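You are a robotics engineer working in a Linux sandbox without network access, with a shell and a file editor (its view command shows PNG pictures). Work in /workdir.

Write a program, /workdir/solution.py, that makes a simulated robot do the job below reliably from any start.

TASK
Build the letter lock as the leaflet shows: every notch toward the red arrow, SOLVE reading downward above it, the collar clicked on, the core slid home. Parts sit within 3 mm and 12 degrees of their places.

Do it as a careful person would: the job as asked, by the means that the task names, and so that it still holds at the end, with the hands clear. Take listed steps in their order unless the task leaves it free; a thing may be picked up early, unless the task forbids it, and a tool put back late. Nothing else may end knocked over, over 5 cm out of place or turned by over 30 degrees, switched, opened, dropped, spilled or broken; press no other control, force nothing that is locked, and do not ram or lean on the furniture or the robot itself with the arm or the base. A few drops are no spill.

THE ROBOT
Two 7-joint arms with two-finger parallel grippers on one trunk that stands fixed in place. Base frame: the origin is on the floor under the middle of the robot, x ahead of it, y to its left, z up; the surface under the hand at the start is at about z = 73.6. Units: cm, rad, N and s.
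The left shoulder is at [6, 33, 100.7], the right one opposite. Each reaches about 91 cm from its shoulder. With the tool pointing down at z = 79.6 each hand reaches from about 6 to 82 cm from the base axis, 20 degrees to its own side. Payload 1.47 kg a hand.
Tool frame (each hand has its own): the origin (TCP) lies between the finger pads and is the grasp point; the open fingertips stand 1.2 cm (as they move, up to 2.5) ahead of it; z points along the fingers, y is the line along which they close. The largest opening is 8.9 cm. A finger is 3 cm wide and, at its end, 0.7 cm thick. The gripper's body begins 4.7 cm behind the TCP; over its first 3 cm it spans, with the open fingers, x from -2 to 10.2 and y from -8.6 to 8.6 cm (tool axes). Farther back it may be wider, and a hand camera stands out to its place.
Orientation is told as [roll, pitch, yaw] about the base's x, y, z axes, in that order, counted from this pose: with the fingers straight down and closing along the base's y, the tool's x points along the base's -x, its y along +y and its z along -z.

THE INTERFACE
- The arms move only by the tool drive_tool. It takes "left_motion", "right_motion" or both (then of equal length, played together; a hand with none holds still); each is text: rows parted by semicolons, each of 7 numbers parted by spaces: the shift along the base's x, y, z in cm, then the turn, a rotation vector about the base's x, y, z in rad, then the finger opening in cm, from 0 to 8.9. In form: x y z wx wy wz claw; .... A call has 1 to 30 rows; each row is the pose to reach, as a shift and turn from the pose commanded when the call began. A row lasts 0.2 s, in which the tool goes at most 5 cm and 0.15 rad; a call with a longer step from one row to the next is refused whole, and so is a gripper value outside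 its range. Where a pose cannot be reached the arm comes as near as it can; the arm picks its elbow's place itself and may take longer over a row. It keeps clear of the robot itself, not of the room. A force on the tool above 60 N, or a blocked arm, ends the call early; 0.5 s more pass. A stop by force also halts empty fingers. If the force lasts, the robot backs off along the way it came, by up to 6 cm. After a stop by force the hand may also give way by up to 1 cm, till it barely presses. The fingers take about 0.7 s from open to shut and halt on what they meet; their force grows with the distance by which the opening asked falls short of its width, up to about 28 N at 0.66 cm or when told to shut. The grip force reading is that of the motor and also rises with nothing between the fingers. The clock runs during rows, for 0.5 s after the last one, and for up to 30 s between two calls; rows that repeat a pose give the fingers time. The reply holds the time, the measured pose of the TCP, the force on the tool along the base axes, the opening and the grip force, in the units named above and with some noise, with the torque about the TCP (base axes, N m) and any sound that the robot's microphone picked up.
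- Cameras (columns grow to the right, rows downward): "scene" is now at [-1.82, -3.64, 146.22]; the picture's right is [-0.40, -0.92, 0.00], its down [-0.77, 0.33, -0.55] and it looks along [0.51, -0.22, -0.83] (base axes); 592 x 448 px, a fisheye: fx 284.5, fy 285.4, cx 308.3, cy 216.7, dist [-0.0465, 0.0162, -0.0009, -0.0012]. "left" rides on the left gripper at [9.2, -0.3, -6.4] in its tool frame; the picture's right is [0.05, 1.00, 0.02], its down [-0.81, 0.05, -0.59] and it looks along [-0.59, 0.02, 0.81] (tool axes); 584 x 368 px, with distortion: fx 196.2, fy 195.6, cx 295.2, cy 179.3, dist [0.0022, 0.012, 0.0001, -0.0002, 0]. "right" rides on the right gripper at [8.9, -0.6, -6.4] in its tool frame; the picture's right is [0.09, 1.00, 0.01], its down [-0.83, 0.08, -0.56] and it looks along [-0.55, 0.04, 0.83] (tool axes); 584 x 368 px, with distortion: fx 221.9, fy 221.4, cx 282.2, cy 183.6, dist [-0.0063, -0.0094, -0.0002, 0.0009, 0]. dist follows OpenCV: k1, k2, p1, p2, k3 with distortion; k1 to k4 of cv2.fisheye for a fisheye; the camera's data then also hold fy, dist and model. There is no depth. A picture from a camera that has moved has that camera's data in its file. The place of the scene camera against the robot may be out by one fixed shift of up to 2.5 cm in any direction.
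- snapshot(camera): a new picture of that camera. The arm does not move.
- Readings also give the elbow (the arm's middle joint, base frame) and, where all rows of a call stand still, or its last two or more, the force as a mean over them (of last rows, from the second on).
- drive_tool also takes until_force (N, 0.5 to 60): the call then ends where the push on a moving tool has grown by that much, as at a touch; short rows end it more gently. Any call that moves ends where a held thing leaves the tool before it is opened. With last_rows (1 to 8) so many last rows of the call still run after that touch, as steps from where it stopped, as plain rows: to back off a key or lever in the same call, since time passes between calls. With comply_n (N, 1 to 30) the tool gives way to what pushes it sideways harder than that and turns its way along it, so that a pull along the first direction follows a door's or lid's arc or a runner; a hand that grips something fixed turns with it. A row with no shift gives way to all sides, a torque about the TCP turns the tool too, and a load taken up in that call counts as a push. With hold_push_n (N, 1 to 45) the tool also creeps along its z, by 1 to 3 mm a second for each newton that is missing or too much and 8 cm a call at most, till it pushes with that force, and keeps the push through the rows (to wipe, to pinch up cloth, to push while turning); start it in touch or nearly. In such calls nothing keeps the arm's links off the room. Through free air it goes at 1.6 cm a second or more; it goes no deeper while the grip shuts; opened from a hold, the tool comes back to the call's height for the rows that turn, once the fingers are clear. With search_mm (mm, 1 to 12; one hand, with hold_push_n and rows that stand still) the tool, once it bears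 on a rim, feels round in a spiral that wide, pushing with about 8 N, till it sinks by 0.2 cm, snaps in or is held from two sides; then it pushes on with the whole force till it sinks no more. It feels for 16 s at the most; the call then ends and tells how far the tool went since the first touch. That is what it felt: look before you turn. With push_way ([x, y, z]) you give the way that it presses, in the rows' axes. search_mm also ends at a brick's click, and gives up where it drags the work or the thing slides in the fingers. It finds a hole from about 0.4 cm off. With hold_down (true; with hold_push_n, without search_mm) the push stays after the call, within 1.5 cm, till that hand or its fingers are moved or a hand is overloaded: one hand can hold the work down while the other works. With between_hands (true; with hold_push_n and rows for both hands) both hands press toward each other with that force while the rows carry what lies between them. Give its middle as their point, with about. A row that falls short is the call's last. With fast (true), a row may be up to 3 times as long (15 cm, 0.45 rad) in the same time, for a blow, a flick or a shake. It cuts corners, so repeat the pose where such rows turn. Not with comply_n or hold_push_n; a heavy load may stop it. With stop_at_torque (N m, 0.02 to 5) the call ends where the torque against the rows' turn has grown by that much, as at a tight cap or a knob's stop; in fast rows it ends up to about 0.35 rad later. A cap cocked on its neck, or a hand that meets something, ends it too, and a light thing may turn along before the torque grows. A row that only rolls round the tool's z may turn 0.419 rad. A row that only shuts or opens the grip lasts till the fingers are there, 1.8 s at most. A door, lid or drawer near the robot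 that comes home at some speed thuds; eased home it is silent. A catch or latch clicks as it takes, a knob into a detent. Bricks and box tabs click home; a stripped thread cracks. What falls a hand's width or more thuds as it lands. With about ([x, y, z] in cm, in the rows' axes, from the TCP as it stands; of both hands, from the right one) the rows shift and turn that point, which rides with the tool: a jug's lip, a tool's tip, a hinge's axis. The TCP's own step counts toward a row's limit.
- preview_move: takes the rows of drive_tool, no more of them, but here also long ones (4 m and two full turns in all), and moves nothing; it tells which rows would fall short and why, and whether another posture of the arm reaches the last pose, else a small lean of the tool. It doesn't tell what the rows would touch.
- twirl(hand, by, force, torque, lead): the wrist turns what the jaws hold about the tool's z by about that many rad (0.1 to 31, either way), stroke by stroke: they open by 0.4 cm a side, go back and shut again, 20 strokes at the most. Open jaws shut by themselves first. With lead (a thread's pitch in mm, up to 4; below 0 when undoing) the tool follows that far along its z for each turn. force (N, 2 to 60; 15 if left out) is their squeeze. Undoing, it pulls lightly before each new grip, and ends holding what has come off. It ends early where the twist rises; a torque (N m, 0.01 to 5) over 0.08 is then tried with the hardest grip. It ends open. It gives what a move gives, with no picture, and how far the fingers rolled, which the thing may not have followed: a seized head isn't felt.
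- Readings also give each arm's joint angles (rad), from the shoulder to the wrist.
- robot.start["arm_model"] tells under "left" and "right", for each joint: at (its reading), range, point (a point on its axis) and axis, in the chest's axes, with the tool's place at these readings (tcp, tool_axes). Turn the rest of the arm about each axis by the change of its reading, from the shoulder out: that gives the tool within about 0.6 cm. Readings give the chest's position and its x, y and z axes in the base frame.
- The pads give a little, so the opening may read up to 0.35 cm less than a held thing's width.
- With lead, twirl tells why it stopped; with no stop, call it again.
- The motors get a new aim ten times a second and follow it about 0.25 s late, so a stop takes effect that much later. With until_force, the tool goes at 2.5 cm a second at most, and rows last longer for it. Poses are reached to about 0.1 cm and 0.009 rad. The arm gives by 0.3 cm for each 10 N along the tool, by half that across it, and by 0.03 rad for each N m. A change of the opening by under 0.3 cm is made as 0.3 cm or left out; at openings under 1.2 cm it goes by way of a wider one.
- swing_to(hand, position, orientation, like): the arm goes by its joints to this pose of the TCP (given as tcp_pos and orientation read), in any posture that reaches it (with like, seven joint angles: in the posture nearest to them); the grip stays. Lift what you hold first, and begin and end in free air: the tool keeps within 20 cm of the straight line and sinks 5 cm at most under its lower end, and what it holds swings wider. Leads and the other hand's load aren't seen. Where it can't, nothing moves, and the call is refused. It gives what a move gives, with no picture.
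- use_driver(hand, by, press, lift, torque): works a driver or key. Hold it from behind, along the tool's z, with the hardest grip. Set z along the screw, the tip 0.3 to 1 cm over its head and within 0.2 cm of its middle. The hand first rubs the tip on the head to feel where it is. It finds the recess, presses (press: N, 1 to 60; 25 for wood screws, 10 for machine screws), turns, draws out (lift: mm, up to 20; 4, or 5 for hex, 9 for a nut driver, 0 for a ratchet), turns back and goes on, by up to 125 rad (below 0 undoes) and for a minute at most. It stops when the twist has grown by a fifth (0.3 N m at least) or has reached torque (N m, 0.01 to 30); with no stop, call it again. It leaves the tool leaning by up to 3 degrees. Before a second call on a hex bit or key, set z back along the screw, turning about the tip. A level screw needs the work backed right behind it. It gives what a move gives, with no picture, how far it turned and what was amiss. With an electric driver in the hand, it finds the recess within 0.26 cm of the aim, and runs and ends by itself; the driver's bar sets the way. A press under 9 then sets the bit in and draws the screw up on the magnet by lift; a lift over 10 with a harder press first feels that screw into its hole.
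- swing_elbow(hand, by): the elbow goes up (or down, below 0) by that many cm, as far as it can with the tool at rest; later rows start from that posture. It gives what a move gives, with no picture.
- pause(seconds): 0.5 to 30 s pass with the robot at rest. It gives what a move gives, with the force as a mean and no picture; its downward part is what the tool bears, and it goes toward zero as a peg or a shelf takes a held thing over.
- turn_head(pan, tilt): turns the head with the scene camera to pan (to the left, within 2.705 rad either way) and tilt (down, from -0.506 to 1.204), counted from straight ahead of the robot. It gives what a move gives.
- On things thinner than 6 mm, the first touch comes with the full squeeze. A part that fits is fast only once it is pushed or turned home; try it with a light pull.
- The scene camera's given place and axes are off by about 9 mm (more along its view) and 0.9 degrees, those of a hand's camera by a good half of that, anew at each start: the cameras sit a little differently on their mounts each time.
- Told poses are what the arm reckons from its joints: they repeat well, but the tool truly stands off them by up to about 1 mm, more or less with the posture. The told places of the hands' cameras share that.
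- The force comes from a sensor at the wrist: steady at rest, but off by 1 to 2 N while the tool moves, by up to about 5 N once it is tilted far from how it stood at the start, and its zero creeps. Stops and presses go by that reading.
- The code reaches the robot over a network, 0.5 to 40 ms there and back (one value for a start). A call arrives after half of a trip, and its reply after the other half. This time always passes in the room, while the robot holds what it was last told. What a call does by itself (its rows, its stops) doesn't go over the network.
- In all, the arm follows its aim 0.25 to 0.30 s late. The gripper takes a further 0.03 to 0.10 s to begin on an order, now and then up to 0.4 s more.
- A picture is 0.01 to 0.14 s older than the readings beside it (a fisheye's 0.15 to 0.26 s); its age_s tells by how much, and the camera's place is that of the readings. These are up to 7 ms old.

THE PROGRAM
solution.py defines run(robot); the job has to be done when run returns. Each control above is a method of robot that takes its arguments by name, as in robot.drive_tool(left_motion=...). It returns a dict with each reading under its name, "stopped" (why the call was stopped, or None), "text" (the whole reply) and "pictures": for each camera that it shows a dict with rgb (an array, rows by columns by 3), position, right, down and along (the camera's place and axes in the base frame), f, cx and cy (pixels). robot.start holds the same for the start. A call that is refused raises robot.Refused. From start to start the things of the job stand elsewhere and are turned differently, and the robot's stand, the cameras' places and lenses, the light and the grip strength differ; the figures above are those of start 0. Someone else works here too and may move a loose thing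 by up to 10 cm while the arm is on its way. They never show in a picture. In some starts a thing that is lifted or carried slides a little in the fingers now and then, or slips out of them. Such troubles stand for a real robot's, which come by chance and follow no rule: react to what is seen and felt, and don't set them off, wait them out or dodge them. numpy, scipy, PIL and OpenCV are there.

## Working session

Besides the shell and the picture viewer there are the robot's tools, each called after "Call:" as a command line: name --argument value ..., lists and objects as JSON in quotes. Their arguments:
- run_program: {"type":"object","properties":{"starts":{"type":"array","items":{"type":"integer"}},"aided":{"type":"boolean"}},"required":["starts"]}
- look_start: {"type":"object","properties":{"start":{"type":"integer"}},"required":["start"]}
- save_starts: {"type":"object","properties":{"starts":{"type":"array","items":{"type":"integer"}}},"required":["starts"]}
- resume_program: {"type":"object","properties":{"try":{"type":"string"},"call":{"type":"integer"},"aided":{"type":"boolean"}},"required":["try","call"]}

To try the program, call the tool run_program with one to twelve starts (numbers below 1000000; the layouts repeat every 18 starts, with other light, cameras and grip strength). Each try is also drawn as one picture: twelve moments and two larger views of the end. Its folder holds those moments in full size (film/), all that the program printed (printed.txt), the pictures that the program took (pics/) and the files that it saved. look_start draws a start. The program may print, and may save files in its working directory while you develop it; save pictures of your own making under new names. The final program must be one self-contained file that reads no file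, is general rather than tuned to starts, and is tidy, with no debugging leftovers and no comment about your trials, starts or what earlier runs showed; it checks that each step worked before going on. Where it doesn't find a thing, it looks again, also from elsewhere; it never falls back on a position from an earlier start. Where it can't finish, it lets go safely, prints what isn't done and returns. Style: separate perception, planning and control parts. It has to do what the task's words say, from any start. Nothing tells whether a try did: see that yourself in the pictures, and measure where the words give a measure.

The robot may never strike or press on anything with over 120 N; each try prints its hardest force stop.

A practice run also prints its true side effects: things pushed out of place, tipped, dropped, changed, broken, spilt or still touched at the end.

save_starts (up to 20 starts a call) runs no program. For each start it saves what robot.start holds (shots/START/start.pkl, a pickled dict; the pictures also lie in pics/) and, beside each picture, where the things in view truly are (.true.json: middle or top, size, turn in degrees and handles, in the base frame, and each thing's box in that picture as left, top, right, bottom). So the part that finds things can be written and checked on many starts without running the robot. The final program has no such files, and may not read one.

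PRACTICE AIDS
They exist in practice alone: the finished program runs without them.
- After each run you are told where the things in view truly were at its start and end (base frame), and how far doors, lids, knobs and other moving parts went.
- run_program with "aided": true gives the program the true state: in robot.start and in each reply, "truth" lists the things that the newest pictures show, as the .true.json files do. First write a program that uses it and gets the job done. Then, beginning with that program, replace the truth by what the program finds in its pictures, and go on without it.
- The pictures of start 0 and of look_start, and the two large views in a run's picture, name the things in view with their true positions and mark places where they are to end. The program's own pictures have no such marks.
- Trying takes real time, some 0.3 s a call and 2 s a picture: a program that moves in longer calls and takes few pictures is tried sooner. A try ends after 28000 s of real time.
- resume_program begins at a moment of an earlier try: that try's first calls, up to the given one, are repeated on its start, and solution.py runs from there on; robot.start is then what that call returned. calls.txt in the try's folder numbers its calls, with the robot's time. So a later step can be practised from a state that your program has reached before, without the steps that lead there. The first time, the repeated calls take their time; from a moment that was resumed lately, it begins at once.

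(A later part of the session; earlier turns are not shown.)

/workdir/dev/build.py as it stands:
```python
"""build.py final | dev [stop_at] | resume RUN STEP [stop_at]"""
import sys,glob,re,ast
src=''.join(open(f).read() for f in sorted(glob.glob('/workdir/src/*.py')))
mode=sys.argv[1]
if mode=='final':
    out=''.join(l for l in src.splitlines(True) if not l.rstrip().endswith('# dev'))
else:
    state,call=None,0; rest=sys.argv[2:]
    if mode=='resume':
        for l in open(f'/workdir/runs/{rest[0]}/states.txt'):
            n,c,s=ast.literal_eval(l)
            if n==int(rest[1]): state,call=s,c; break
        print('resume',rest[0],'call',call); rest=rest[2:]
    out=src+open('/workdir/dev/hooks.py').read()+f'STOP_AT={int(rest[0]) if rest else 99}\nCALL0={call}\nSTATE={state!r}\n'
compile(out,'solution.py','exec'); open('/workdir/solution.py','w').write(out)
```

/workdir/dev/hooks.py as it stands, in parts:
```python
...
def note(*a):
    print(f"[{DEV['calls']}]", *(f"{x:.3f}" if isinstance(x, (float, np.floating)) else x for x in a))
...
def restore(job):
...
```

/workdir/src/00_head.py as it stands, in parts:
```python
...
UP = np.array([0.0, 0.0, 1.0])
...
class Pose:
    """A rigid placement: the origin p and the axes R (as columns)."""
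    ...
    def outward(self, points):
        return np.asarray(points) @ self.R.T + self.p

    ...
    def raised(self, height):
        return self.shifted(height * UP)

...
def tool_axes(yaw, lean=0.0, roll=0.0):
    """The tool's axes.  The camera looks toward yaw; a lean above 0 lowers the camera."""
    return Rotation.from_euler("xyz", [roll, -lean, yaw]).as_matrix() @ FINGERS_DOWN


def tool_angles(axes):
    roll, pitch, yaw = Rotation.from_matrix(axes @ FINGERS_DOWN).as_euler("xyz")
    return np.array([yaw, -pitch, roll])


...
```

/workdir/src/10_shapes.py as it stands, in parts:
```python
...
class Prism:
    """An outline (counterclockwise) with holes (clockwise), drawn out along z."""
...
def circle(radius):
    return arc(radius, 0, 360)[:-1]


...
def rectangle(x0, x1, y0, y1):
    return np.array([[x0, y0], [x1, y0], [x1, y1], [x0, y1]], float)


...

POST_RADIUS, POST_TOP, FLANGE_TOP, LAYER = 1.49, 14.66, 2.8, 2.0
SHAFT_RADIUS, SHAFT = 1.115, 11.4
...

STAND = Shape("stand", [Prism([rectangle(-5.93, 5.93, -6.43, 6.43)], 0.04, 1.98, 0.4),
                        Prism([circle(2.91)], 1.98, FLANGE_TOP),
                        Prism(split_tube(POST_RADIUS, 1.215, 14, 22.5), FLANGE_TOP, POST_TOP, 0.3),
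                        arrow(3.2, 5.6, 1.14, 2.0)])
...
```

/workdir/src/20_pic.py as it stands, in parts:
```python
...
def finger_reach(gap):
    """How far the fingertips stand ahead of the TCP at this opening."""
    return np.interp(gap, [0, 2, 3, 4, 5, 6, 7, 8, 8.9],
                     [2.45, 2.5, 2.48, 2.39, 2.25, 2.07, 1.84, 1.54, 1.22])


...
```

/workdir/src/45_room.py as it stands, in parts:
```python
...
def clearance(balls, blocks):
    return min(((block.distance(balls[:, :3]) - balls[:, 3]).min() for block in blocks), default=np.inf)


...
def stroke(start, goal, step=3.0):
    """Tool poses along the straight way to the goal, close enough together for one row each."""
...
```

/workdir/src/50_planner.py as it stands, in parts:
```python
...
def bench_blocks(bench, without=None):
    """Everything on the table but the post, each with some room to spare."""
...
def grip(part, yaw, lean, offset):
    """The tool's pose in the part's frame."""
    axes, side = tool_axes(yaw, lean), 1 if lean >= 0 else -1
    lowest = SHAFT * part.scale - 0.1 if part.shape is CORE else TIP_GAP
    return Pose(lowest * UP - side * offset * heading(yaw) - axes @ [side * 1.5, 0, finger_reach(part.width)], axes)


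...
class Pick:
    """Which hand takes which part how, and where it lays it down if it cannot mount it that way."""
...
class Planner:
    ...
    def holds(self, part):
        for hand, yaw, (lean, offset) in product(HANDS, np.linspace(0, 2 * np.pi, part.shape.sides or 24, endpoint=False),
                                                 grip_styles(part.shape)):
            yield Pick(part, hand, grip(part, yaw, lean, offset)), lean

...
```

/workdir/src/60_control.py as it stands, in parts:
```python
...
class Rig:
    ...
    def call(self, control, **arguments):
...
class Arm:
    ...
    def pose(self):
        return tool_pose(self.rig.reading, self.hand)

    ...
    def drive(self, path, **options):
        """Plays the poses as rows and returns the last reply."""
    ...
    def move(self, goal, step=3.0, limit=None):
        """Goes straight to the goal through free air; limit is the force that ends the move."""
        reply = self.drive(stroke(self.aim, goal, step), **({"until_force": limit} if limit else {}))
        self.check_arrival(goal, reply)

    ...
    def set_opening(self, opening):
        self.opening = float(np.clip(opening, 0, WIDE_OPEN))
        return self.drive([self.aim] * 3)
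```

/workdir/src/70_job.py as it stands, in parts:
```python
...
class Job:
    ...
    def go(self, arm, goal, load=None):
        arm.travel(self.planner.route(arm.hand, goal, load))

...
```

```bash
cd /workdir && python3 - <<'E'
import re
p='src/10_shapes.py'; s=open(p).read()
s=s.replace("1.49, 14.66, 2.8, 2.0","1.5, 14.66, 3.4, 2.0")
s=s.replace("Prism([rectangle(-5.93, 5.93, -6.43, 6.43)], 0.04, 1.98, 0.4)","Prism([rectangle(-5.91, 5.91, -6.41, 6.41)], 0.04, 2.03, 0.4)")
s=s.replace("Prism([circle(2.91)], 1.98, FLANGE_TOP)","Prism([circle(3.07)], 2.2, FLANGE_TOP - 0.06)")
s=s.replace("POST_RADIUS, 1.215, 14","POST_RADIUS, 1.21, 14")
open(p,'w').write(s)
p='dev/build.py'; s=open(p).read()
s=s.replace("compile(out,","import os\nif os.environ.get('EXP'): out+=open(os.environ['EXP']).read()\ncompile(out,")
open(p,'w').write(s)
E
cat > dev/exp1.py <<'E'
def build(self):
    restore(self)
    arm=self.arms['right']; b=self.bench
    # free spot on the board
    blocks=bench_blocks(b)[6:]
    best=max(((clearance(np.array([[*b.board.outward([x,y,1]),0]]),blocks),x,y) for x in range(-12,5) for y in range(-20,20)))
    spot=b.board.outward([best[1],best[2],0]); note(best,spot)
    arm.set_opening(5.0)
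    yaw=b.board.pose.yaw
    first=True
    for lean in (0,0.15,0.3,0.45,0.54,0,-0.15,-0.3,-0.45,-0.6):
        axes=tool_axes(yaw,lean)
        tool=Pose(spot+1.3*UP-axes@[0,0,finger_reach(5.0)],axes)
        if first: self.go(arm,tool); first=False
        else: arm.move(arm.aim.raised(1.2)); arm.move(tool)
        r=arm.drive(stroke(arm.aim,arm.aim.raised(-1.9),0.1),until_force=2.5)
        self.rig.call('pause',seconds=0.5)
        l=tool_angles(arm.pose.R)[1]
        note('lean',l,'gap',arm.gap,'h',arm.pose.p[2]-75.0,'F',arm.force,bool(r['stopped']))
    arm.move(arm.aim.raised(3))
Job.build=build
E
EXP=dev/exp1.py python3 dev/build.py resume 011_start0 0
```

```text
resume 011_start0 call 46
```

Call:
resume_program --try "011_start0" --call 46

```text
start 0: the program ran to its end; ended at 133 s after 42 calls; force stops 0; side effects: none; picture: runs/012_start0/film.png
truly, at the start (base frame, cm): lock stand middle [43.2, -21.5, 82.1], turned 170.0 degrees; spacer ring middle [36.8, 12.6, 75.0], turned 93.0 degrees; brass tumbler middle [46.2, 26.8, 75.1], turned 75.0 degrees; letter ring middle [37.0, -37.5, 75.6], turned 137.0 degrees; spacer ring middle [45.8, 13.5, 75.4], turned 126.0 degrees; brass tumbler middle [42.8, 22.0, 75.6], turned -101.0 degrees; letter ring middle [39.4, -53.3, 75.6], turned 53.0 degrees; spacer ring middle [26.5, -49.9, 75.4], turned 115.0 degrees; brass tumbler middle [54.0, 12.4, 75.6], turned 162.0 degrees; letter ring middle [39.2, -44.4, 75.6], turned 162.0 degrees; spacer ring middle [54.7, -1.6, 75.4], turned 174.0 degrees; brass tumbler middle [39.5, -0.2, 75.6], turned 8.0 degrees; letter ring middle [46.7, -46.1, 75.6], turned -84.0 degrees; spacer ring middle [64.5, 8.4, 75.4], turned -164.0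 degrees; brass tumbler middle [70.0, 18.0, 75.6], turned -96.0 degrees; letter ring middle [52.5, -38.6, 75.6], turned -73.0 degrees
truly, at the end (base frame, cm): lock stand middle [43.2, -21.5, 82.1], turned 170.0 degrees; spacer ring middle [36.8, 12.6, 75.0], turned 93.0 degrees; brass tumbler middle [46.2, 26.8, 75.1], turned 75.0 degrees; letter ring middle [37.0, -37.5, 75.6], turned 137.0 degrees; spacer ring middle [45.8, 13.5, 75.4], turned 126.0 degrees; brass tumbler middle [42.8, 22.0, 75.6], turned -101.0 degrees; letter ring middle [39.4, -53.3, 75.6], turned 53.0 degrees; brass tumbler middle [54.0, 12.4, 75.6], turned 162.0 degrees; letter ring middle [39.2, -44.4, 75.6], turned 162.0 degrees; spacer ring middle [54.7, -1.6, 75.4], turned 174.0 degrees; brass tumbler middle [39.5, -0.2, 75.6], turned 8.0 degrees; letter ring middle [46.7, -46.1, 75.6], turned -84.0 degrees; spacer ring middle [64.5, 8.4, 75.4], turned -164.0 degrees; brass tumbler middle [70.0, 18.0, 75.6], turned -96.0 degrees; letter ring middle [52.5, -38.6, 75.6], turned -73.0 degrees; toothed core middle [59.1, -25.5, 81.4], turned 159.0 degrees
[46] (np.float64(7.59198771769435), -4, 8) [45.837 -8.408 75.112]
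[51] lean 0.002 gap 5.010 h 2.310 F [-0.2  0.   0. ] True
[55] lean 0.152 gap 5.010 h 2.500 F [0.1 0.1 0.1] True
[59] lean 0.300 gap 5.010 h 2.630 F [-0.1 -0.1  0.3] True
[63] lean 0.450 gap 5.010 h 2.740 F [ 0.  -0.1  0.1] True
[67] lean 0.538 gap 5.010 h 2.740 F [-0.1 -0.2  0. ] True
[71] lean -0.000 gap 5.010 h 2.300 F [-0.3 -0.2  0.1] True
[75] lean -0.147 gap 5.010 h 2.510 F [-0.2  0.  -0.1] True
[79] lean -0.298 gap 5.010 h 2.650 F [-0.1 -0.1  0.1] True
[83] lean -0.448 gap 5.010 h 2.710 F [ 0.3 -0.2  0.5] True
[87] lean -0.599 gap 5.010 h 2.730 F [-0.2  0.   0.2] True
real time 138 s, cpu 1 s
```

```bash
cd /workdir && python3 - <<'E'
p='src/50_planner.py'; s=open(p).read()
s=s.replace("yield Pick(part, hand, grip(part, yaw, lean, offset)), lean","yield Pick(part, hand, grip(part, yaw + np.pi / 2, lean, offset)), lean")
open(p,'w').write(s)
E
python3 dev/build.py resume 011_start0 0 6
```

```text
resume 011_start0 call 46
```

Call:
resume_program --try "011_start0" --call 46

```text
start 0: the program ran to its end; ended at 345 s after 218 calls; force stops 0; side effects: none; picture: runs/013_start0/film.png
truly, at the start (base frame, cm): lock stand middle [43.2, -21.5, 82.1], turned 170.0 degrees; spacer ring middle [36.8, 12.6, 75.0], turned 93.0 degrees; brass tumbler middle [46.2, 26.8, 75.1], turned 75.0 degrees; letter ring middle [37.0, -37.5, 75.6], turned 137.0 degrees; spacer ring middle [45.8, 13.5, 75.4], turned 126.0 degrees; brass tumbler middle [42.8, 22.0, 75.6], turned -101.0 degrees; letter ring middle [39.4, -53.3, 75.6], turned 53.0 degrees; spacer ring middle [26.5, -49.9, 75.4], turned 115.0 degrees; brass tumbler middle [54.0, 12.4, 75.6], turned 162.0 degrees; letter ring middle [39.2, -44.4, 75.6], turned 162.0 degrees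; spacer ring middle [54.7, -1.6, 75.4], turned 174.0 degrees; brass tumbler middle [39.5, -0.2, 75.6], turned 8.0 degrees; letter ring middle [46.7, -46.1, 75.6], turned -84.0 degrees; spacer ring middle [64.5, 8.4, 75.4], turned -164.0 degrees; brass tumbler middle [70.0, 18.0, 75.6], turned -96.0 degrees; letter ring middle [52.5, -38.6, 75.6], turned -73.0 degrees
truly, at the end (base frame, cm): lock stand middle [43.2, -21.5, 82.1], turned 170.0 degrees; spacer ring middle [43.2, -21.5, 78.7], turned 171.0 degrees; brass tumbler middle [46.2, 26.8, 75.1], turned 75.0 degrees; letter ring middle [37.0, -37.5, 75.6], turned 137.0 degrees; spacer ring middle [45.8, 13.5, 75.4], turned 126.0 degrees; brass tumbler middle [42.8, 22.0, 75.6], turned -101.0 degrees; letter ring middle [43.3, -21.5, 79.6], turned 111.0 degrees; spacer ring middle [26.5, -49.9, 75.4], turned 115.0 degrees; brass tumbler middle [43.2, -21.4, 81.6], turned 171.0 degrees; letter ring middle [39.2, -44.4, 75.6], turned 162.0 degrees; spacer ring middle [43.2, -21.5, 80.6], turned 170.0 degrees; brass tumbler middle [43.2, -21.5, 79.6], turned 171.0 degrees; letter ring middle [43.3, -21.4, 81.6], turned -129.0 degrees; spacer ring middle [64.5, 8.4, 75.4], turned -164.0 degrees; brass tumbler middle [70.0, 18.0, 75.6], turned -96.0 degrees; letter ring middle [52.5, -38.6, 75.6], turned -73.0 degrees
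 0.003] 0.555
[171]  eased [-0.054 -0.037 15.215]
[173]  held [ 0.    -0.002 -0.006  0.001 -0.002  0.008] 0.561
[173]  stand [ 0.006 -0.007  0.046] [ 0.001 -0.    -0.001] 0.560
[178]  eased [-0.023 -0.012 14.901]
[179]  thread blocked False [-0.003 -0.014 13.677] [ 0.4  0.  -0.4]
[180]  slide blocked False [ 0.049 -0.063  9.256] [ 0.3 -0.2  0. ]
[181]  seat blocked False [ 0.025 -0.052  7.575] level 7.600 5.400 [ 0.4 -0.2 -0.1]
[185]  stand [-0.032  0.048 -0.006] [ 0.002 -0.001 -0.001] 0.599
[185]  placed [ 0.012 -0.053 -0.003  0.     0.002  0.009] 0.571
[185] tumbler 2 right [54.024 12.297 75.112] tilt 0.000 grip [ 2.618 -0.25 ]
[191]  seen [ 0.072  0.035  0.018 -0.001 -0.    -0.002] 0.653
[194]  gap 0.026 force [ 0.4 -0.1  0. ] off [-0.035  0.056  0.069]
[199]  held [ 0.042  0.03   0.063  0.004  0.014 -0.001] 0.513
[199]  stand [-0.04  -0.009 -0.087] [ 0.001 -0.001 -0.003] 0.608
[204]  eased [ 0.03  -0.03  15.204]
[206]  held [-0.009 -0.012  0.02   0.004 -0.001 -0.003] 0.554
[206]  stand [ 0.002 -0.002  0.074] [ 0.001 -0.001  0.   ] 0.578
[211]  eased [-0.021 -0.014 14.924]
[212]  thread blocked False [-0.011 -0.064 13.658] [-0.1 -0.2 -1.2]
[213]  slide blocked False [ 0.009 -0.061  8.885] [ 0.  -0.2 -1.1]
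[214]  seat blocked False [ 0.    -0.073  7.276] level 7.290 6.190 [-0.1 -0.2 -0.8]
[218]  stand [-0.026  0.008  0.001] [ 0.002 -0.001 -0.   ] 0.599
[218]  placed [-0.026 -0.027 -0.042 -0.001  0.005  0.013] 0.420
[218] ring V right [ 46.695 -46.101  75.112] tilt 0.000 grip [-0.524  0.54 ]
[224]  clarity 1.404
[224]  seen [-0.106  0.042  0.038 -0.    -0.002 -1.049] 0.673
[224] ring V right [ 46.776 -46.02   75.15 ] tilt 0.002 grip [1.571 0.54 ]
[230]  clarity 1.341
[230]  seen [ 0.047 -0.124  0.007  0.001  0.001 -0.   ] 0.667
[233]  gap 0.037 force [0.4 0.3 0.3] off [ 0.001 -0.024  0.03 ]
[238]  held [-0.027  0.056 -0.003  0.002  0.004  0.01 ] 0.487
[238]  stand [0.141 0.138 0.064] [ 0.001  0.    -0.006] 0.550
[243]  eased [-0.045  0.033 15.161]
[245]  held [-0.012 -0.047 -0.015 -0.     0.003 -0.004] 0.521
[245]  stand [0.079 0.065 0.126] [0.    0.001 0.022] 0.521
[250]  eased [ 0.082 -0.023 14.922]
[251]  thread blocked False [ 0.054 -0.048 13.677] [0.2 0.  0.2]
[252]  slide blocked False [ 0.043 -0.043  7.795] [0.4 0.  0. ]
[260]  seat blocked True [0.01  0.053 6.021] level 6.190 6.190 [0.2 0.1 0.7]
[264]  stand [-0.114 -0.067 -0.128] [ 0.001 -0.    -0.009] 0.492
[264]  placed [-0.007 -0.111  0.011  0.007  0.004  0.02 ] 0.712
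real time 295 s, cpu 8 s
```

```bash
cd /workdir && head -52 runs/013_start0/printed.txt | cut -c1-150 | grep -v "eased" ; python3 dev/build.py resume 013_start0 6
```

```text
[46] spacer 1 right [36.908 12.433 74.698] tilt 0.413 grip [ 3.142 -0.   ]
[51]  seen [0.097 0.139 0.125 0.003 0.004 0.02 ] 0.644
[54]  gap -0.011 force [ 0.1 -0.1  0.2] off [0.032 0.005 0.018]
[59]  held [-0.024 -0.026 -0.016 -0.007 -0.003  0.006] 0.589
[59]  stand [0.052 0.037 0.032] [ 0.001  0.    -0.   ] 0.633
[66]  held [-0.025  0.013  0.046 -0.001  0.    -0.001] 0.572
[66]  stand [-0.035  0.032  0.055] [ 0.001 -0.    -0.   ] 0.618
[72]  thread blocked False [-0.017 -0.014 13.731] [ 0.2  0.  -0.3]
[73]  slide blocked False [-0.024  0.027  9.269] [-0.2  0.2  0.1]
[74]  seat blocked False [-0.011  0.008  7.681] level 7.700 3.400 [ 0.  -0.1 -0.5]
[78]  stand [-0.016  0.012 -0.025] [ 0.    -0.001  0.   ] 0.619
[78]  placed [ 0.04   0.006 -0.036  0.006  0.004 -0.019] 0.508
[78] tumbler 1 right [39.513 -0.226 75.112] tilt 0.000 grip [0.524 0.54 ]
[84]  seen [-0.215 -0.023  0.003  0.    -0.001  0.007] 0.652
[87]  gap 0.026 force [ 0.1 -0.1  0.2] off [ 0.002 -0.001  0.025]
[93]  held [-0.198 -0.051  0.026 -0.002  0.02  -0.02 ] 0.466
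[93]  stand [-0.012 -0.165 -0.038] [0.    0.001 0.   ] 0.582
[100]  held [ 0.056  0.054 -0.015 -0.    -0.004 -0.001] 0.506
[100]  stand [ 0.045 -0.084  0.03 ] [-0.001 -0.001 -0.004] 0.573
[106]  thread blocked False [ 0.008 -0.039 13.719] [-0.1 -0.3 -1.1]
[107]  slide blocked False [0.03  0.002 5.77 ] [-0.3 -0.1 -1.2]
[108]  seat blocked True [ 0.007 -0.044  4.183] level 4.190 4.190 [-0.6 -0.3  0.2]
[112]  stand [ 0.023 -0.013  0.026] [-0.     0.001  0.   ] 0.581
[112]  placed [ 0.071 -0.032 -0.063 -0.003 -0.001  0.012] 0.620
[112] ring E right [ 39.428 -53.395  75.112] tilt 0.000 grip [-2.618  0.54 ]
[118]  clarity 1.028
[118]  seen [ 0.077  0.071  0.017 -0.    -0.    -0.002] 0.687
[121]  gap 0.037 force [-0.1  0.1  0.1] off [0.04  0.017 0.025]
[126]  held [-0.03   0.    -0.005 -0.006  0.005 -0.003] 0.484
[126]  stand [0.038 0.302 0.005] [ 0.     0.    -0.001] 0.572
[133]  held [ 0.02   0.006  0.056  0.004 -0.002  0.001] 0.514
[133]  stand [0.073 0.039 0.096] [0.    0.001 0.019] 0.551
[139]  thread blocked False [ 0.072 -0.074 13.684] [ 0.3  0.2 -0.4]
[140]  slide blocked False [ 0.054 -0.043  5.768] [ 0.3  0.2 -0.6]
[148]  seat blocked True [ 0.024 -0.032  4.997] level 4.190 4.190 [-0.2 -0.1 -0.1]
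[152]  stand [-0.023 -0.017 -0.058] [ 0.001  0.001 -0.013] 0.513
[152]  placed [ 0.045 -0.011 -0.004 -0.     0.002  0.017] 0.709
[152] spacer 2 right [54.72  -1.668 75.112] tilt 0.000 grip [ 2.094 -0.   ]
[158]  seen [ 0.086 -0.051  0.041  0.001  0.     0.005] 0.683
[161]  gap -0.011 force [ 0.2 -0.1  0.3] off [ 0.018 -0.013  0.053]
[166]  held [-0.039  0.014  0.011  0.006  0.006 -0.001] 0.542
[166]  stand [-0.2   -0.155 -0.134] [ 0.001 -0.     0.003] 0.555
[173]  held [ 0.    -0.002 -0.006  0.001 -0.002  0.008] 0.561
[173]  stand [ 0.006 -0.007  0.046] [ 0.001 -0.    -0.001] 0.560
resume 013_start0 call 264
```

Call:
resume_program --try "013_start0" --call 264

```text
start 0: the program ran to its end; ended at 811 s after 370 calls; force stops 0; side effects: none; picture: runs/014_start0/film.png
truly, at the start (base frame, cm): lock stand middle [43.2, -21.5, 82.1], turned 170.0 degrees; spacer ring middle [36.8, 12.6, 75.0], turned 93.0 degrees; brass tumbler middle [46.2, 26.8, 75.1], turned 75.0 degrees; letter ring middle [37.0, -37.5, 75.6], turned 137.0 degrees; spacer ring middle [45.8, 13.5, 75.4], turned 126.0 degrees; brass tumbler middle [42.8, 22.0, 75.6], turned -101.0 degrees; letter ring middle [39.4, -53.3, 75.6], turned 53.0 degrees; spacer ring middle [26.5, -49.9, 75.4], turned 115.0 degrees; brass tumbler middle [54.0, 12.4, 75.6], turned 162.0 degrees; letter ring middle [39.2, -44.4, 75.6], turned 162.0 degrees; spacer ring middle [54.7, -1.6, 75.4], turned 174.0 degrees; brass tumbler middle [39.5, -0.2, 75.6], turned 8.0 degrees; letter ring middle [46.7, -46.1, 75.6], turned -84.0 degrees; spacer ring middle [64.5, 8.4, 75.4], turned -164.0 degrees; brass tumbler middle [70.0, 18.0, 75.6], turned -96.0 degrees; letter ring middle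 [52.5, -38.6, 75.6], turned -73.0 degrees
truly, at the end (base frame, cm): lock stand middle [43.2, -21.5, 82.1], turned 170.0 degrees; spacer ring middle [43.2, -21.5, 78.7], turned 171.0 degrees; brass tumbler middle [43.2, -21.5, 86.6], turned 169.0 degrees; letter ring middle [43.2, -21.5, 86.6], turned -71.0 degrees; spacer ring middle [43.2, -21.5, 84.5], turned 170.0 degrees; brass tumbler middle [43.2, -21.5, 83.5], turned 170.0 degrees; letter ring middle [43.3, -21.4, 79.6], turned 111.0 degrees; spacer ring middle [43.1, -21.5, 82.5], turned 170.0 degrees; brass tumbler middle [43.2, -21.4, 81.6], turned 171.0 degrees; letter ring middle [43.2, -21.4, 85.4], turned -10.0 degrees; spacer ring middle [43.2, -21.5, 80.6], turned 170.0 degrees; brass tumbler middle [43.2, -21.5, 79.6], turned 171.0 degrees; letter ring middle [43.3, -21.4, 81.6], turned -129.0 degrees; spacer ring middle [64.8, 8.6, 75.4], turned -164.0 degrees; brass tumbler middle [43.2, -21.4, 85.4], turned 170.0 degrees; letter ring middle [43.3, -21.5, 83.5], turned 49.0 degrees
029 -0.004 -0.018  0.001  0.001  0.001] 0.638
[553]  stand [0.008 0.036 0.034] [ 0.  0. -0.] 0.578
[558]  eased [-0.039 -0.051 15.023]
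[559]  thread blocked False [-0.006 -0.009 13.716] [ 0.7 -0.1 -0.6]
[563]  seat blocked False [-0.013 -0.077 11.796] level 12.190 12.190 [ 0.4 -0.3 -0.2]
[567]  stand [-0.015 -0.022  0.011] [0.001 0.001 0.   ] 0.572
[567]  placed [-0.089  0.144 -0.153 -0.003  0.002 -0.006] 0.267
[567] collar right [ 56.916 -16.747  75.112] tilt 0.000 grip [ 2.094 -0.   ]
[573]  seen [ 0.082 -0.075  0.047  0.002  0.001  0.   ] 0.657
[576]  gap -0.011 force [ 0.8 -0.2 -0.4] off [0.017 0.041 0.048]
[581]  held [-0.    -0.041  0.01   0.003  0.008  0.009] 0.577
[581]  stand [ 0.    -0.041 -0.128] [ 0.001 -0.001  0.002] 0.543
[586]  eased [ 0.019 -0.03  15.15 ]
[588]  held [-0.011  0.03  -0.008  0.006  0.001 -0.004] 0.586
[588]  stand [-0.035  0.021 -0.001] [ 0.001 -0.001  0.002] 0.592
[593]  eased [ 0.033  0.041 14.956]
[594]  thread blocked False [ 0.017 -0.055 13.762] [ 1.4 -0.8 -0.3]
[595]  seat blocked True [ 0.027 -0.076 13.731] level 13.400 13.400 [ 0.9 -0.9  0. ]
[596] SOUND snap
[596]  pressed [ 0.139 -0.313 12.289] [-9.6 -3.5 29.4] time_s: 761.2
left_tcp_pos: [30.96, 34.98, 106.02]
left_orientation: [0.0, -0.002, -1.2]
left_wrist_force: [0.3, 0.4, 0.2]
left_wrist_torque: [-0.06, 0.06, 0.0]
left_finger_gap: 8.88
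left_gripper_force: 0.1
left_joint angles: [-0.091, -0.792, 0.007, 2.424, 0.007, 1.51, 1.854]
left_elbow: [-11.11, 31
[600]  stand [-0.01  -0.01   0.021] [ 0.001 -0.     0.002] 0.560
[600]  placed [ 0.028 -0.074  0.21   0.01   0.005 -0.005] 0.491
[600] core right [ 59.068 -25.646  75.112] tilt 0.000 grip [ 2.094 -0.   ]
[606]  seen [-0.031 -0.068  0.01  -0.004  0.004  0.066] 0.421
[609]  gap 0.027 force [ 1.  -0.5 -0.3] off [ 0.039  0.059 -0.082]
[614]  held [ 0.096 -0.001  0.014 -0.    -0.004 -0.001] 0.355
[614]  stand [-0.019  0.004 -0.146] [ 0.002  0.    -0.001] 0.610
[619]  eased [ 0.001  0.041 15.205]
[621]  held [ 0.012  0.023 -0.001  0.003 -0.002 -0.006] 0.375
[621]  stand [-0.05   0.009 -0.063] [ 0.001 -0.001 -0.001] 0.632
[626]  eased [ 0.051  0.131 14.906]
[627]  thread blocked False [ 0.002  0.081 13.671] [ 1.  -0.7 -0.7]
[628]  slide blocked False [ 0.044 -0.035  4.892] [ 3.2 -1.4  0.6]
[629]  seat blocked True [ 0.034 -0.042  3.709] level 3.260 3.260 [ 1.5 -0.8  0.6]
[633]  stand [0.013 0.007 0.069] [ 0.002  0.    -0.001] 0.664
[633]  placed [ 0.006 -0.028  0.166  0.     0.     0.053] 0.523
real time 934 s, cpu 11 s
```

```bash
cd /workdir && grep -E "right \[|seat|placed|SOUND|slide blocked T|thread blocked T" runs/014_start0/printed.txt | cut -c1-130; grep -E "^\[(595|596|629)\]" runs/014_start0/replies.txt | python3 -c "
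import sys
for l in sys.stdin: print(' | '.join(p for p in l.strip().split(' | ') if not p.startswith(('left','chest','head','right_joint','right_elbow')))[:700])"
```

```text
[264] spacer 3 right [ 26.569 -49.969  75.112] tilt 0.000 grip [ 2.094 -0.   ]
[293]  seat blocked False [ 0.029 -0.004  7.625] level 7.600 7.400 [ 0.1 -0.4  0.1]
[297]  placed [-0.03  -0.033  0.035  0.002  0.001  0.002] 0.560
[297] tumbler 3 right [42.803 21.94  75.112] tilt 0.000 grip [ 1.571 -0.25 ]
[323]  seat blocked True [ 0.061 -0.088  8.317] level 8.190 8.190 [ 0.1  0.  -0.2]
[327]  placed [ 0.031 -0.081  0.022  0.003 -0.006 -0.003] 0.571
[327] ring L right [ 39.235 -44.401  75.112] tilt 0.000 grip [-1.571 -0.   ]
[333] ring L right [ 52.509 -38.594  75.112] tilt 0.000 grip [-1.571 -0.   ]
[369]  seat blocked True [ 0.055 -0.135  8.191] level 8.190 8.190 [-0.1 -0.1  0.4]
[373]  placed [ 0.07   0.118  0.087 -0.01  -0.005 -0.008] 0.676
[373] spacer 4 right [45.784 13.437 75.112] tilt 0.000 grip [ 2.618 -0.   ]
[402]  seat blocked True [ 0.035 -0.073  9.388] level 9.400 9.400 [ 0.2 -0.5  0.4]
[406]  placed [-0.017 -0.063 -0.007 -0.     0.005  0.003] 0.563
[406] tumbler 4 right [70.012 17.894 75.112] tilt 0.000 grip [ 0.524 -0.45 ]
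[435]  seat blocked True [ 0.01  -0.043 10.478] level 10.190 10.190 [ 0.8 -0.1 -0.1]
[439]  placed [ 0.057 -0.05   0.03  -0.    -0.009  0.006] 0.454
[439] ring O right [ 39.28  -44.351  75.16 ] tilt 0.000 grip [ 0.524 -0.   ]
[468]  seat blocked True [ 0.044 -0.041 10.167] level 10.190 10.190 [0.8 0.2 0.6]
[472]  placed [-0.08  -0.017  0.069  0.005 -0.004  0.008] 0.661
[472] spacer 5 right [64.469  8.33  75.112] tilt 0.000 grip [ 1.833 -0.4  ]
[501]  seat blocked False [-0.011  0.006 10.976] level 11.400 11.400 [ 0.3 -0.4  0. ]
[505]  placed [ 0.031  0.101 -0.036  0.002 -0.003 -0.075] 0.243
[505] tumbler 5 right [46.112 26.468 74.665] tilt 0.350 grip [1.571 0.54 ]
[528]  seat blocked False [ 0.018  0.021 11.701] level 12.190 12.190 [-1.2  0.6 -1. ]
[532]  placed [-0.015 -0.088 -0.265  0.006 -0.006 -0.007] 0.170
[532] ring S right [ 36.994 -37.564  75.112] tilt 0.000 grip [ 1.571 -0.   ]
[563]  seat blocked False [-0.013 -0.077 11.796] level 12.190 12.190 [ 0.4 -0.3 -0.2]
[567]  placed [-0.089  0.144 -0.153 -0.003  0.002 -0.006] 0.267
[567] collar right [ 56.916 -16.747  75.112] tilt 0.000 grip [ 2.094 -0.   ]
[595]  seat blocked True [ 0.027 -0.076 13.731] level 13.400 13.400 [ 0.9 -0.9  0. ]
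[596] SOUND snap
[600]  placed [ 0.028 -0.074  0.21   0.01   0.005 -0.005] 0.491
[600] core right [ 59.068 -25.646  75.112] tilt 0.000 grip [ 2.094 -0.   ]
[629]  seat blocked True [ 0.034 -0.042  3.709] level 3.260 3.260 [ 1.5 -0.8  0.6]
[633]  placed [ 0.006 -0.028  0.166  0.     0.     0.053] 0.523
[595] drive_tool {'until_force': 4} t=826 :: time_s: 757.4 | right_tcp_pos: [43.23, -21.44, 90.76] | right_orientation: [-0.005, 0.016, -2.794] | right_wrist_force: [0.9, -0.9, 0.0] | right_wrist_torque: [0.09, 0.09, 0.0] | right_finger_gap: 5.19 | right_gripper_force: 26.9 | right joints allow a turn about the tool's z of: [3.142, -3.142] | stopped in row 3 (right hand): the force on the tool changed by as much as was asked; the commanded pose now lies on the row's line, as far along as the tool got
[596] drive_tool {'until_force': 45} t=847 :: time_s: 761.2 | right_tcp_pos: [43.45, -21.37, 89.37] | right_orientation: [0.0, 0.025, -2.796] | right_wrist_force: [-9.6, -3.5, 29.4] | right_wrist_torque: [-0.1, 0.29, -0.02] | right_finger_gap: 5.19 | right_gripper_force: 25.8 | right joints allow a turn about the tool's z of: [3.142, -2.967] | heard: snap
[629] drive_tool {'until_force': 4} t=924 :: time_s: 805.1 | right_tcp_pos: [43.16, -21.41, 91.77] | right_orientation: [0.003, 0.002, -2.791] | right_wrist_force: [1.5, -0.8, 0.6] | right_wrist_torque: [0.04, 0.07, -0.01] | right_finger_gap: 3.09 | right_gripper_force: 27.1 | right joints allow a turn about the tool's z of: [3.142, -3.142] | stopped in row 8 (right hand): the force on the tool changed by as much as was asked; the commanded pose now lies on the row's line, as far along as the tool got
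```

View /workdir/runs/014_start0/film.png

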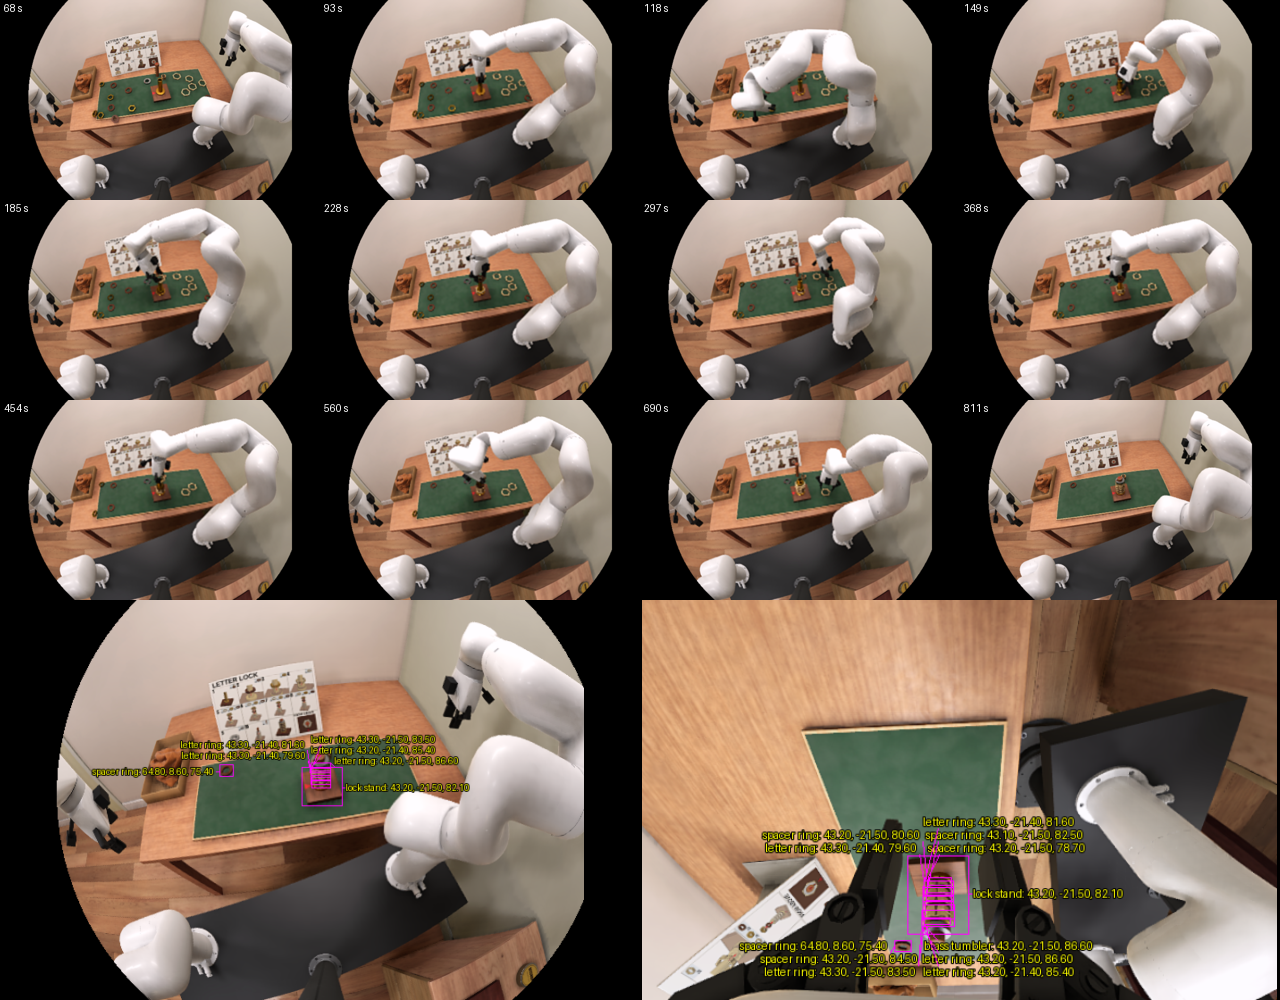

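```bash
cd /workdir && grep -E "^\[(4[7-9][0-9])\]" runs/014_start0/printed.txt | cut -c1-130; SZ=450 python3 dev/shots.py 014_start0 588 600 600n 621 633 633n 435 439w
```

```text
[472]  stand [ 0.014 -0.03  -0.001] [ 0.001  0.001 -0.   ] 0.571
[472]  placed [-0.08  -0.017  0.069  0.005 -0.004  0.008] 0.661
[472] spacer 5 right [64.469  8.33  75.112] tilt 0.000 grip [ 1.833 -0.4  ]
[478]  seen [ 0.102  0.02   0.048  0.001  0.001 -0.006] 0.671
[481]  gap -0.731 force [-0.5 -0.8  5.7] off [0.11  0.195 0.577]
[486]  held [ 0.09  -0.84  -0.001 -0.013 -0.008 -0.006] 0.111
[486]  stand [-0.083 -0.026 -0.208] [ 0.001 -0.     0.009] 0.632
[491]  eased [-0.016 -0.037 15.241]
[493]  held [-0.299 -0.2   -0.254  0.005  0.017  0.018] 0.150
[493]  stand [-0.03   0.014  0.052] [ 0.    -0.    -0.001] 0.589
[498]  eased [-0.047  0.031 14.93 ]
[499]  thread blocked False [-0.021  0.004 13.664] [ 0.7 -0.4 -0.2]
```

View /tmp/a.png

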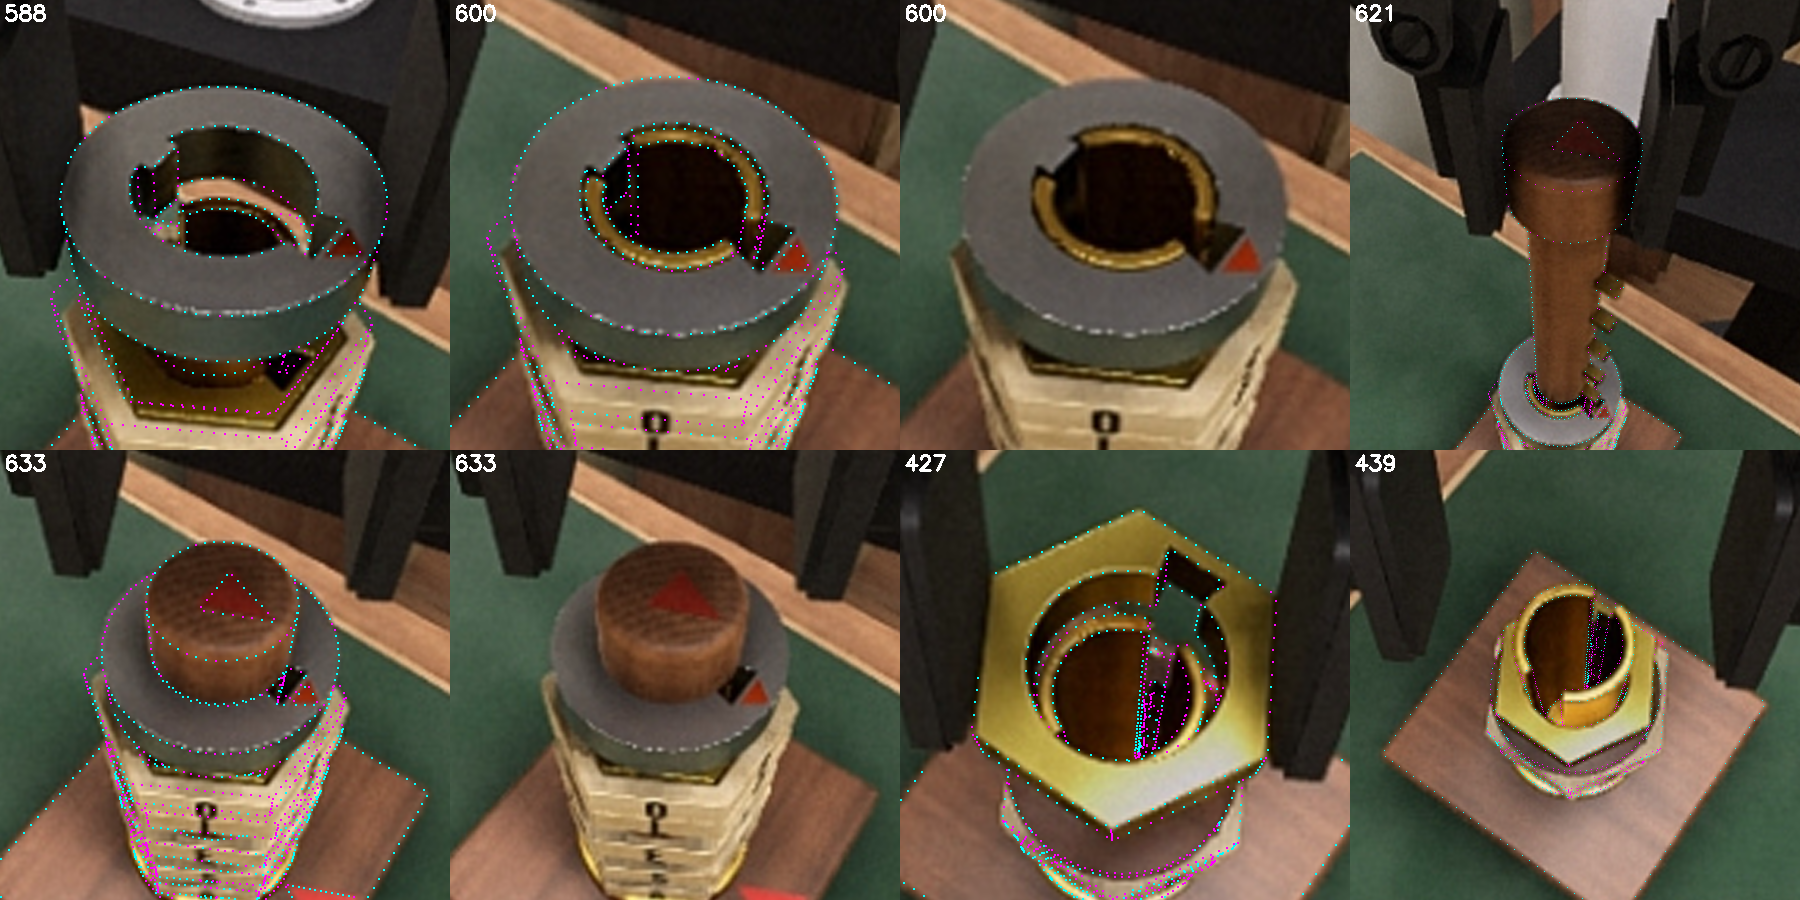

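```bash
cd /workdir
cat dev/surv.py dev/par.sh; cat /tmp/f.py; ls dev/cache | head -5
```

```text
exec(open('/workdir/dev/env.py').read())
def survey(s):
    f=f'/workdir/runs/{"009" if s<12 else "010"}_start{s}/log.pkl'
    log=load(f); mounts={c:Pose() for c in ('left','right','scene')}
    return [Picture(r,list(r['pictures'])[0],mounts) for r in log]
SH={'stand':STAND,'spacer':SPACER,'tumbler':TUMBLER,'ring':RING}
def true_bodies(s):
    T=truth(s); st=[t for t in T if t['name']=='stand'][0]; sc=max(st['size'][:2])/13; z=st['foot_top_z'][0]
    return [Body(SH[t['name']],Pose([*t['centre'][:2],z],about_z(np.radians(t['yaw']-90))),sc) for t in sorted(T,key=lambda t:t['name']!='stand') if t['tilt']<2 and t['centre'][2]>z]
def calibrated(s):
    P=survey(s)[2:]; m,b,st,sc=load(f'/workdir/dev/cache/cal{s}.pkl')
    for k in m: P[0].mounts[k]=Pose().nudged(m[k])
    return P,Body(BOARD,Pose().nudged(b),sc),Body(STAND,Pose().nudged(st),sc)
ALL={x.name:x for x in (SPACER,TUMBLER,RING,COLLAR,CORE)}
def found(s,sc):
    F,L,B=load(f'/workdir/dev/cache/found{s}.pkl')
    return [Body(ALL[n],Pose().nudged(t),sc) for n,t in F],Pose().nudged(L),Pose().nudged(B)
#!/bin/bash
export OMP_NUM_THREADS=1 OPENBLAS_NUM_THREADS=1
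python3 $1 0 1 2 3 4 5 6 7 8 > /tmp/o1 2>&1 &
python3 $1 9 10 11 12 13 14 15 16 17 > /tmp/o2 2>&1
wait; cat /tmp/o1 /tmp/o2
exec(open('/workdir/dev/surv.py').read())
class FA:
    def __init__(s,start,h,b):
        s.chain=Kinematics(start,h); s.pose=s.aim=rest_pose(h,b); s.joints=s.chain.posture(s.pose); s.gap=7
    def go(s,route):
        for g,q in route:
            s.joints=q if q is not None else s.chain.track(stroke(s.aim,g),s.joints)[-1]; s.pose=s.aim=g
for s in map(int,sys.argv[1:]):
    P,b,st=calibrated(s); F,L,B=found(s,b.scale); T=truth(s)
    for i,x in enumerate(F):
        if x.shape is RING:
            t=min(T,key=lambda t:np.linalg.norm(t['centre']-x.pose.p)); F[i]=x.at(x.pose.spun(np.radians(t['yaw']-90)-x.pose.yaw))
    D=sorted([x for x in F if x.shape in(SPACER,COLLAR)],key=lambda x:greyness(x,P,b))
    for x in D: x.shape=COLLAR if x is D[-1] else SPACER
    bench=Bench(b,st,L,B,F); start=load(f'/workdir/shots/{s}/start.pkl'); arms={h:FA(start,h,b) for h in HANDS}; pl=Planner(arms,bench); out=[]; t0=time.time(); last=None
    for step in leaflet_steps():
        for h in HANDS: arms[h]=FA(start,h,b)
        pk=pl.direct_pick(bench.lying(step.shape),step)
        if pk is None:
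            x=bench.lying(step.shape)[0]; out.append('!!%s%s'%(step.name,x.pose.p.round())); bench.loose.remove(x); continue
        a=arms[pk.hand]; o='%s%d'%(pk.hand[0],round(10*tool_angles(pk.held_by.R)[1]))
        try:
            r=pl.route(pk.hand,hover_pose(pk.part,pk.held_by)); a.go(r); o+='+'*(len(r)>3)
        except Trouble: o+='?A'
        bench.loose.remove(pk.part)
        try:
            r=pl.route(pk.hand,step.pose(st,ABOVE_POST)@pk.held_by,pk.part.at(pk.held_by.inverse())); a.go(r); o+='*'*(len(r)>3)
        except Trouble: o+='?B'
        bench.mounted.append(pk.part.at(st.pose.inverse()@step.pose(st,step.level))); out.append(o)
    print(s,*out,'%.0fs'%(time.time()-t0))
cal0.pkl
cal1.pkl
cal10.pkl
cal11.pkl
cal12.pkl
```

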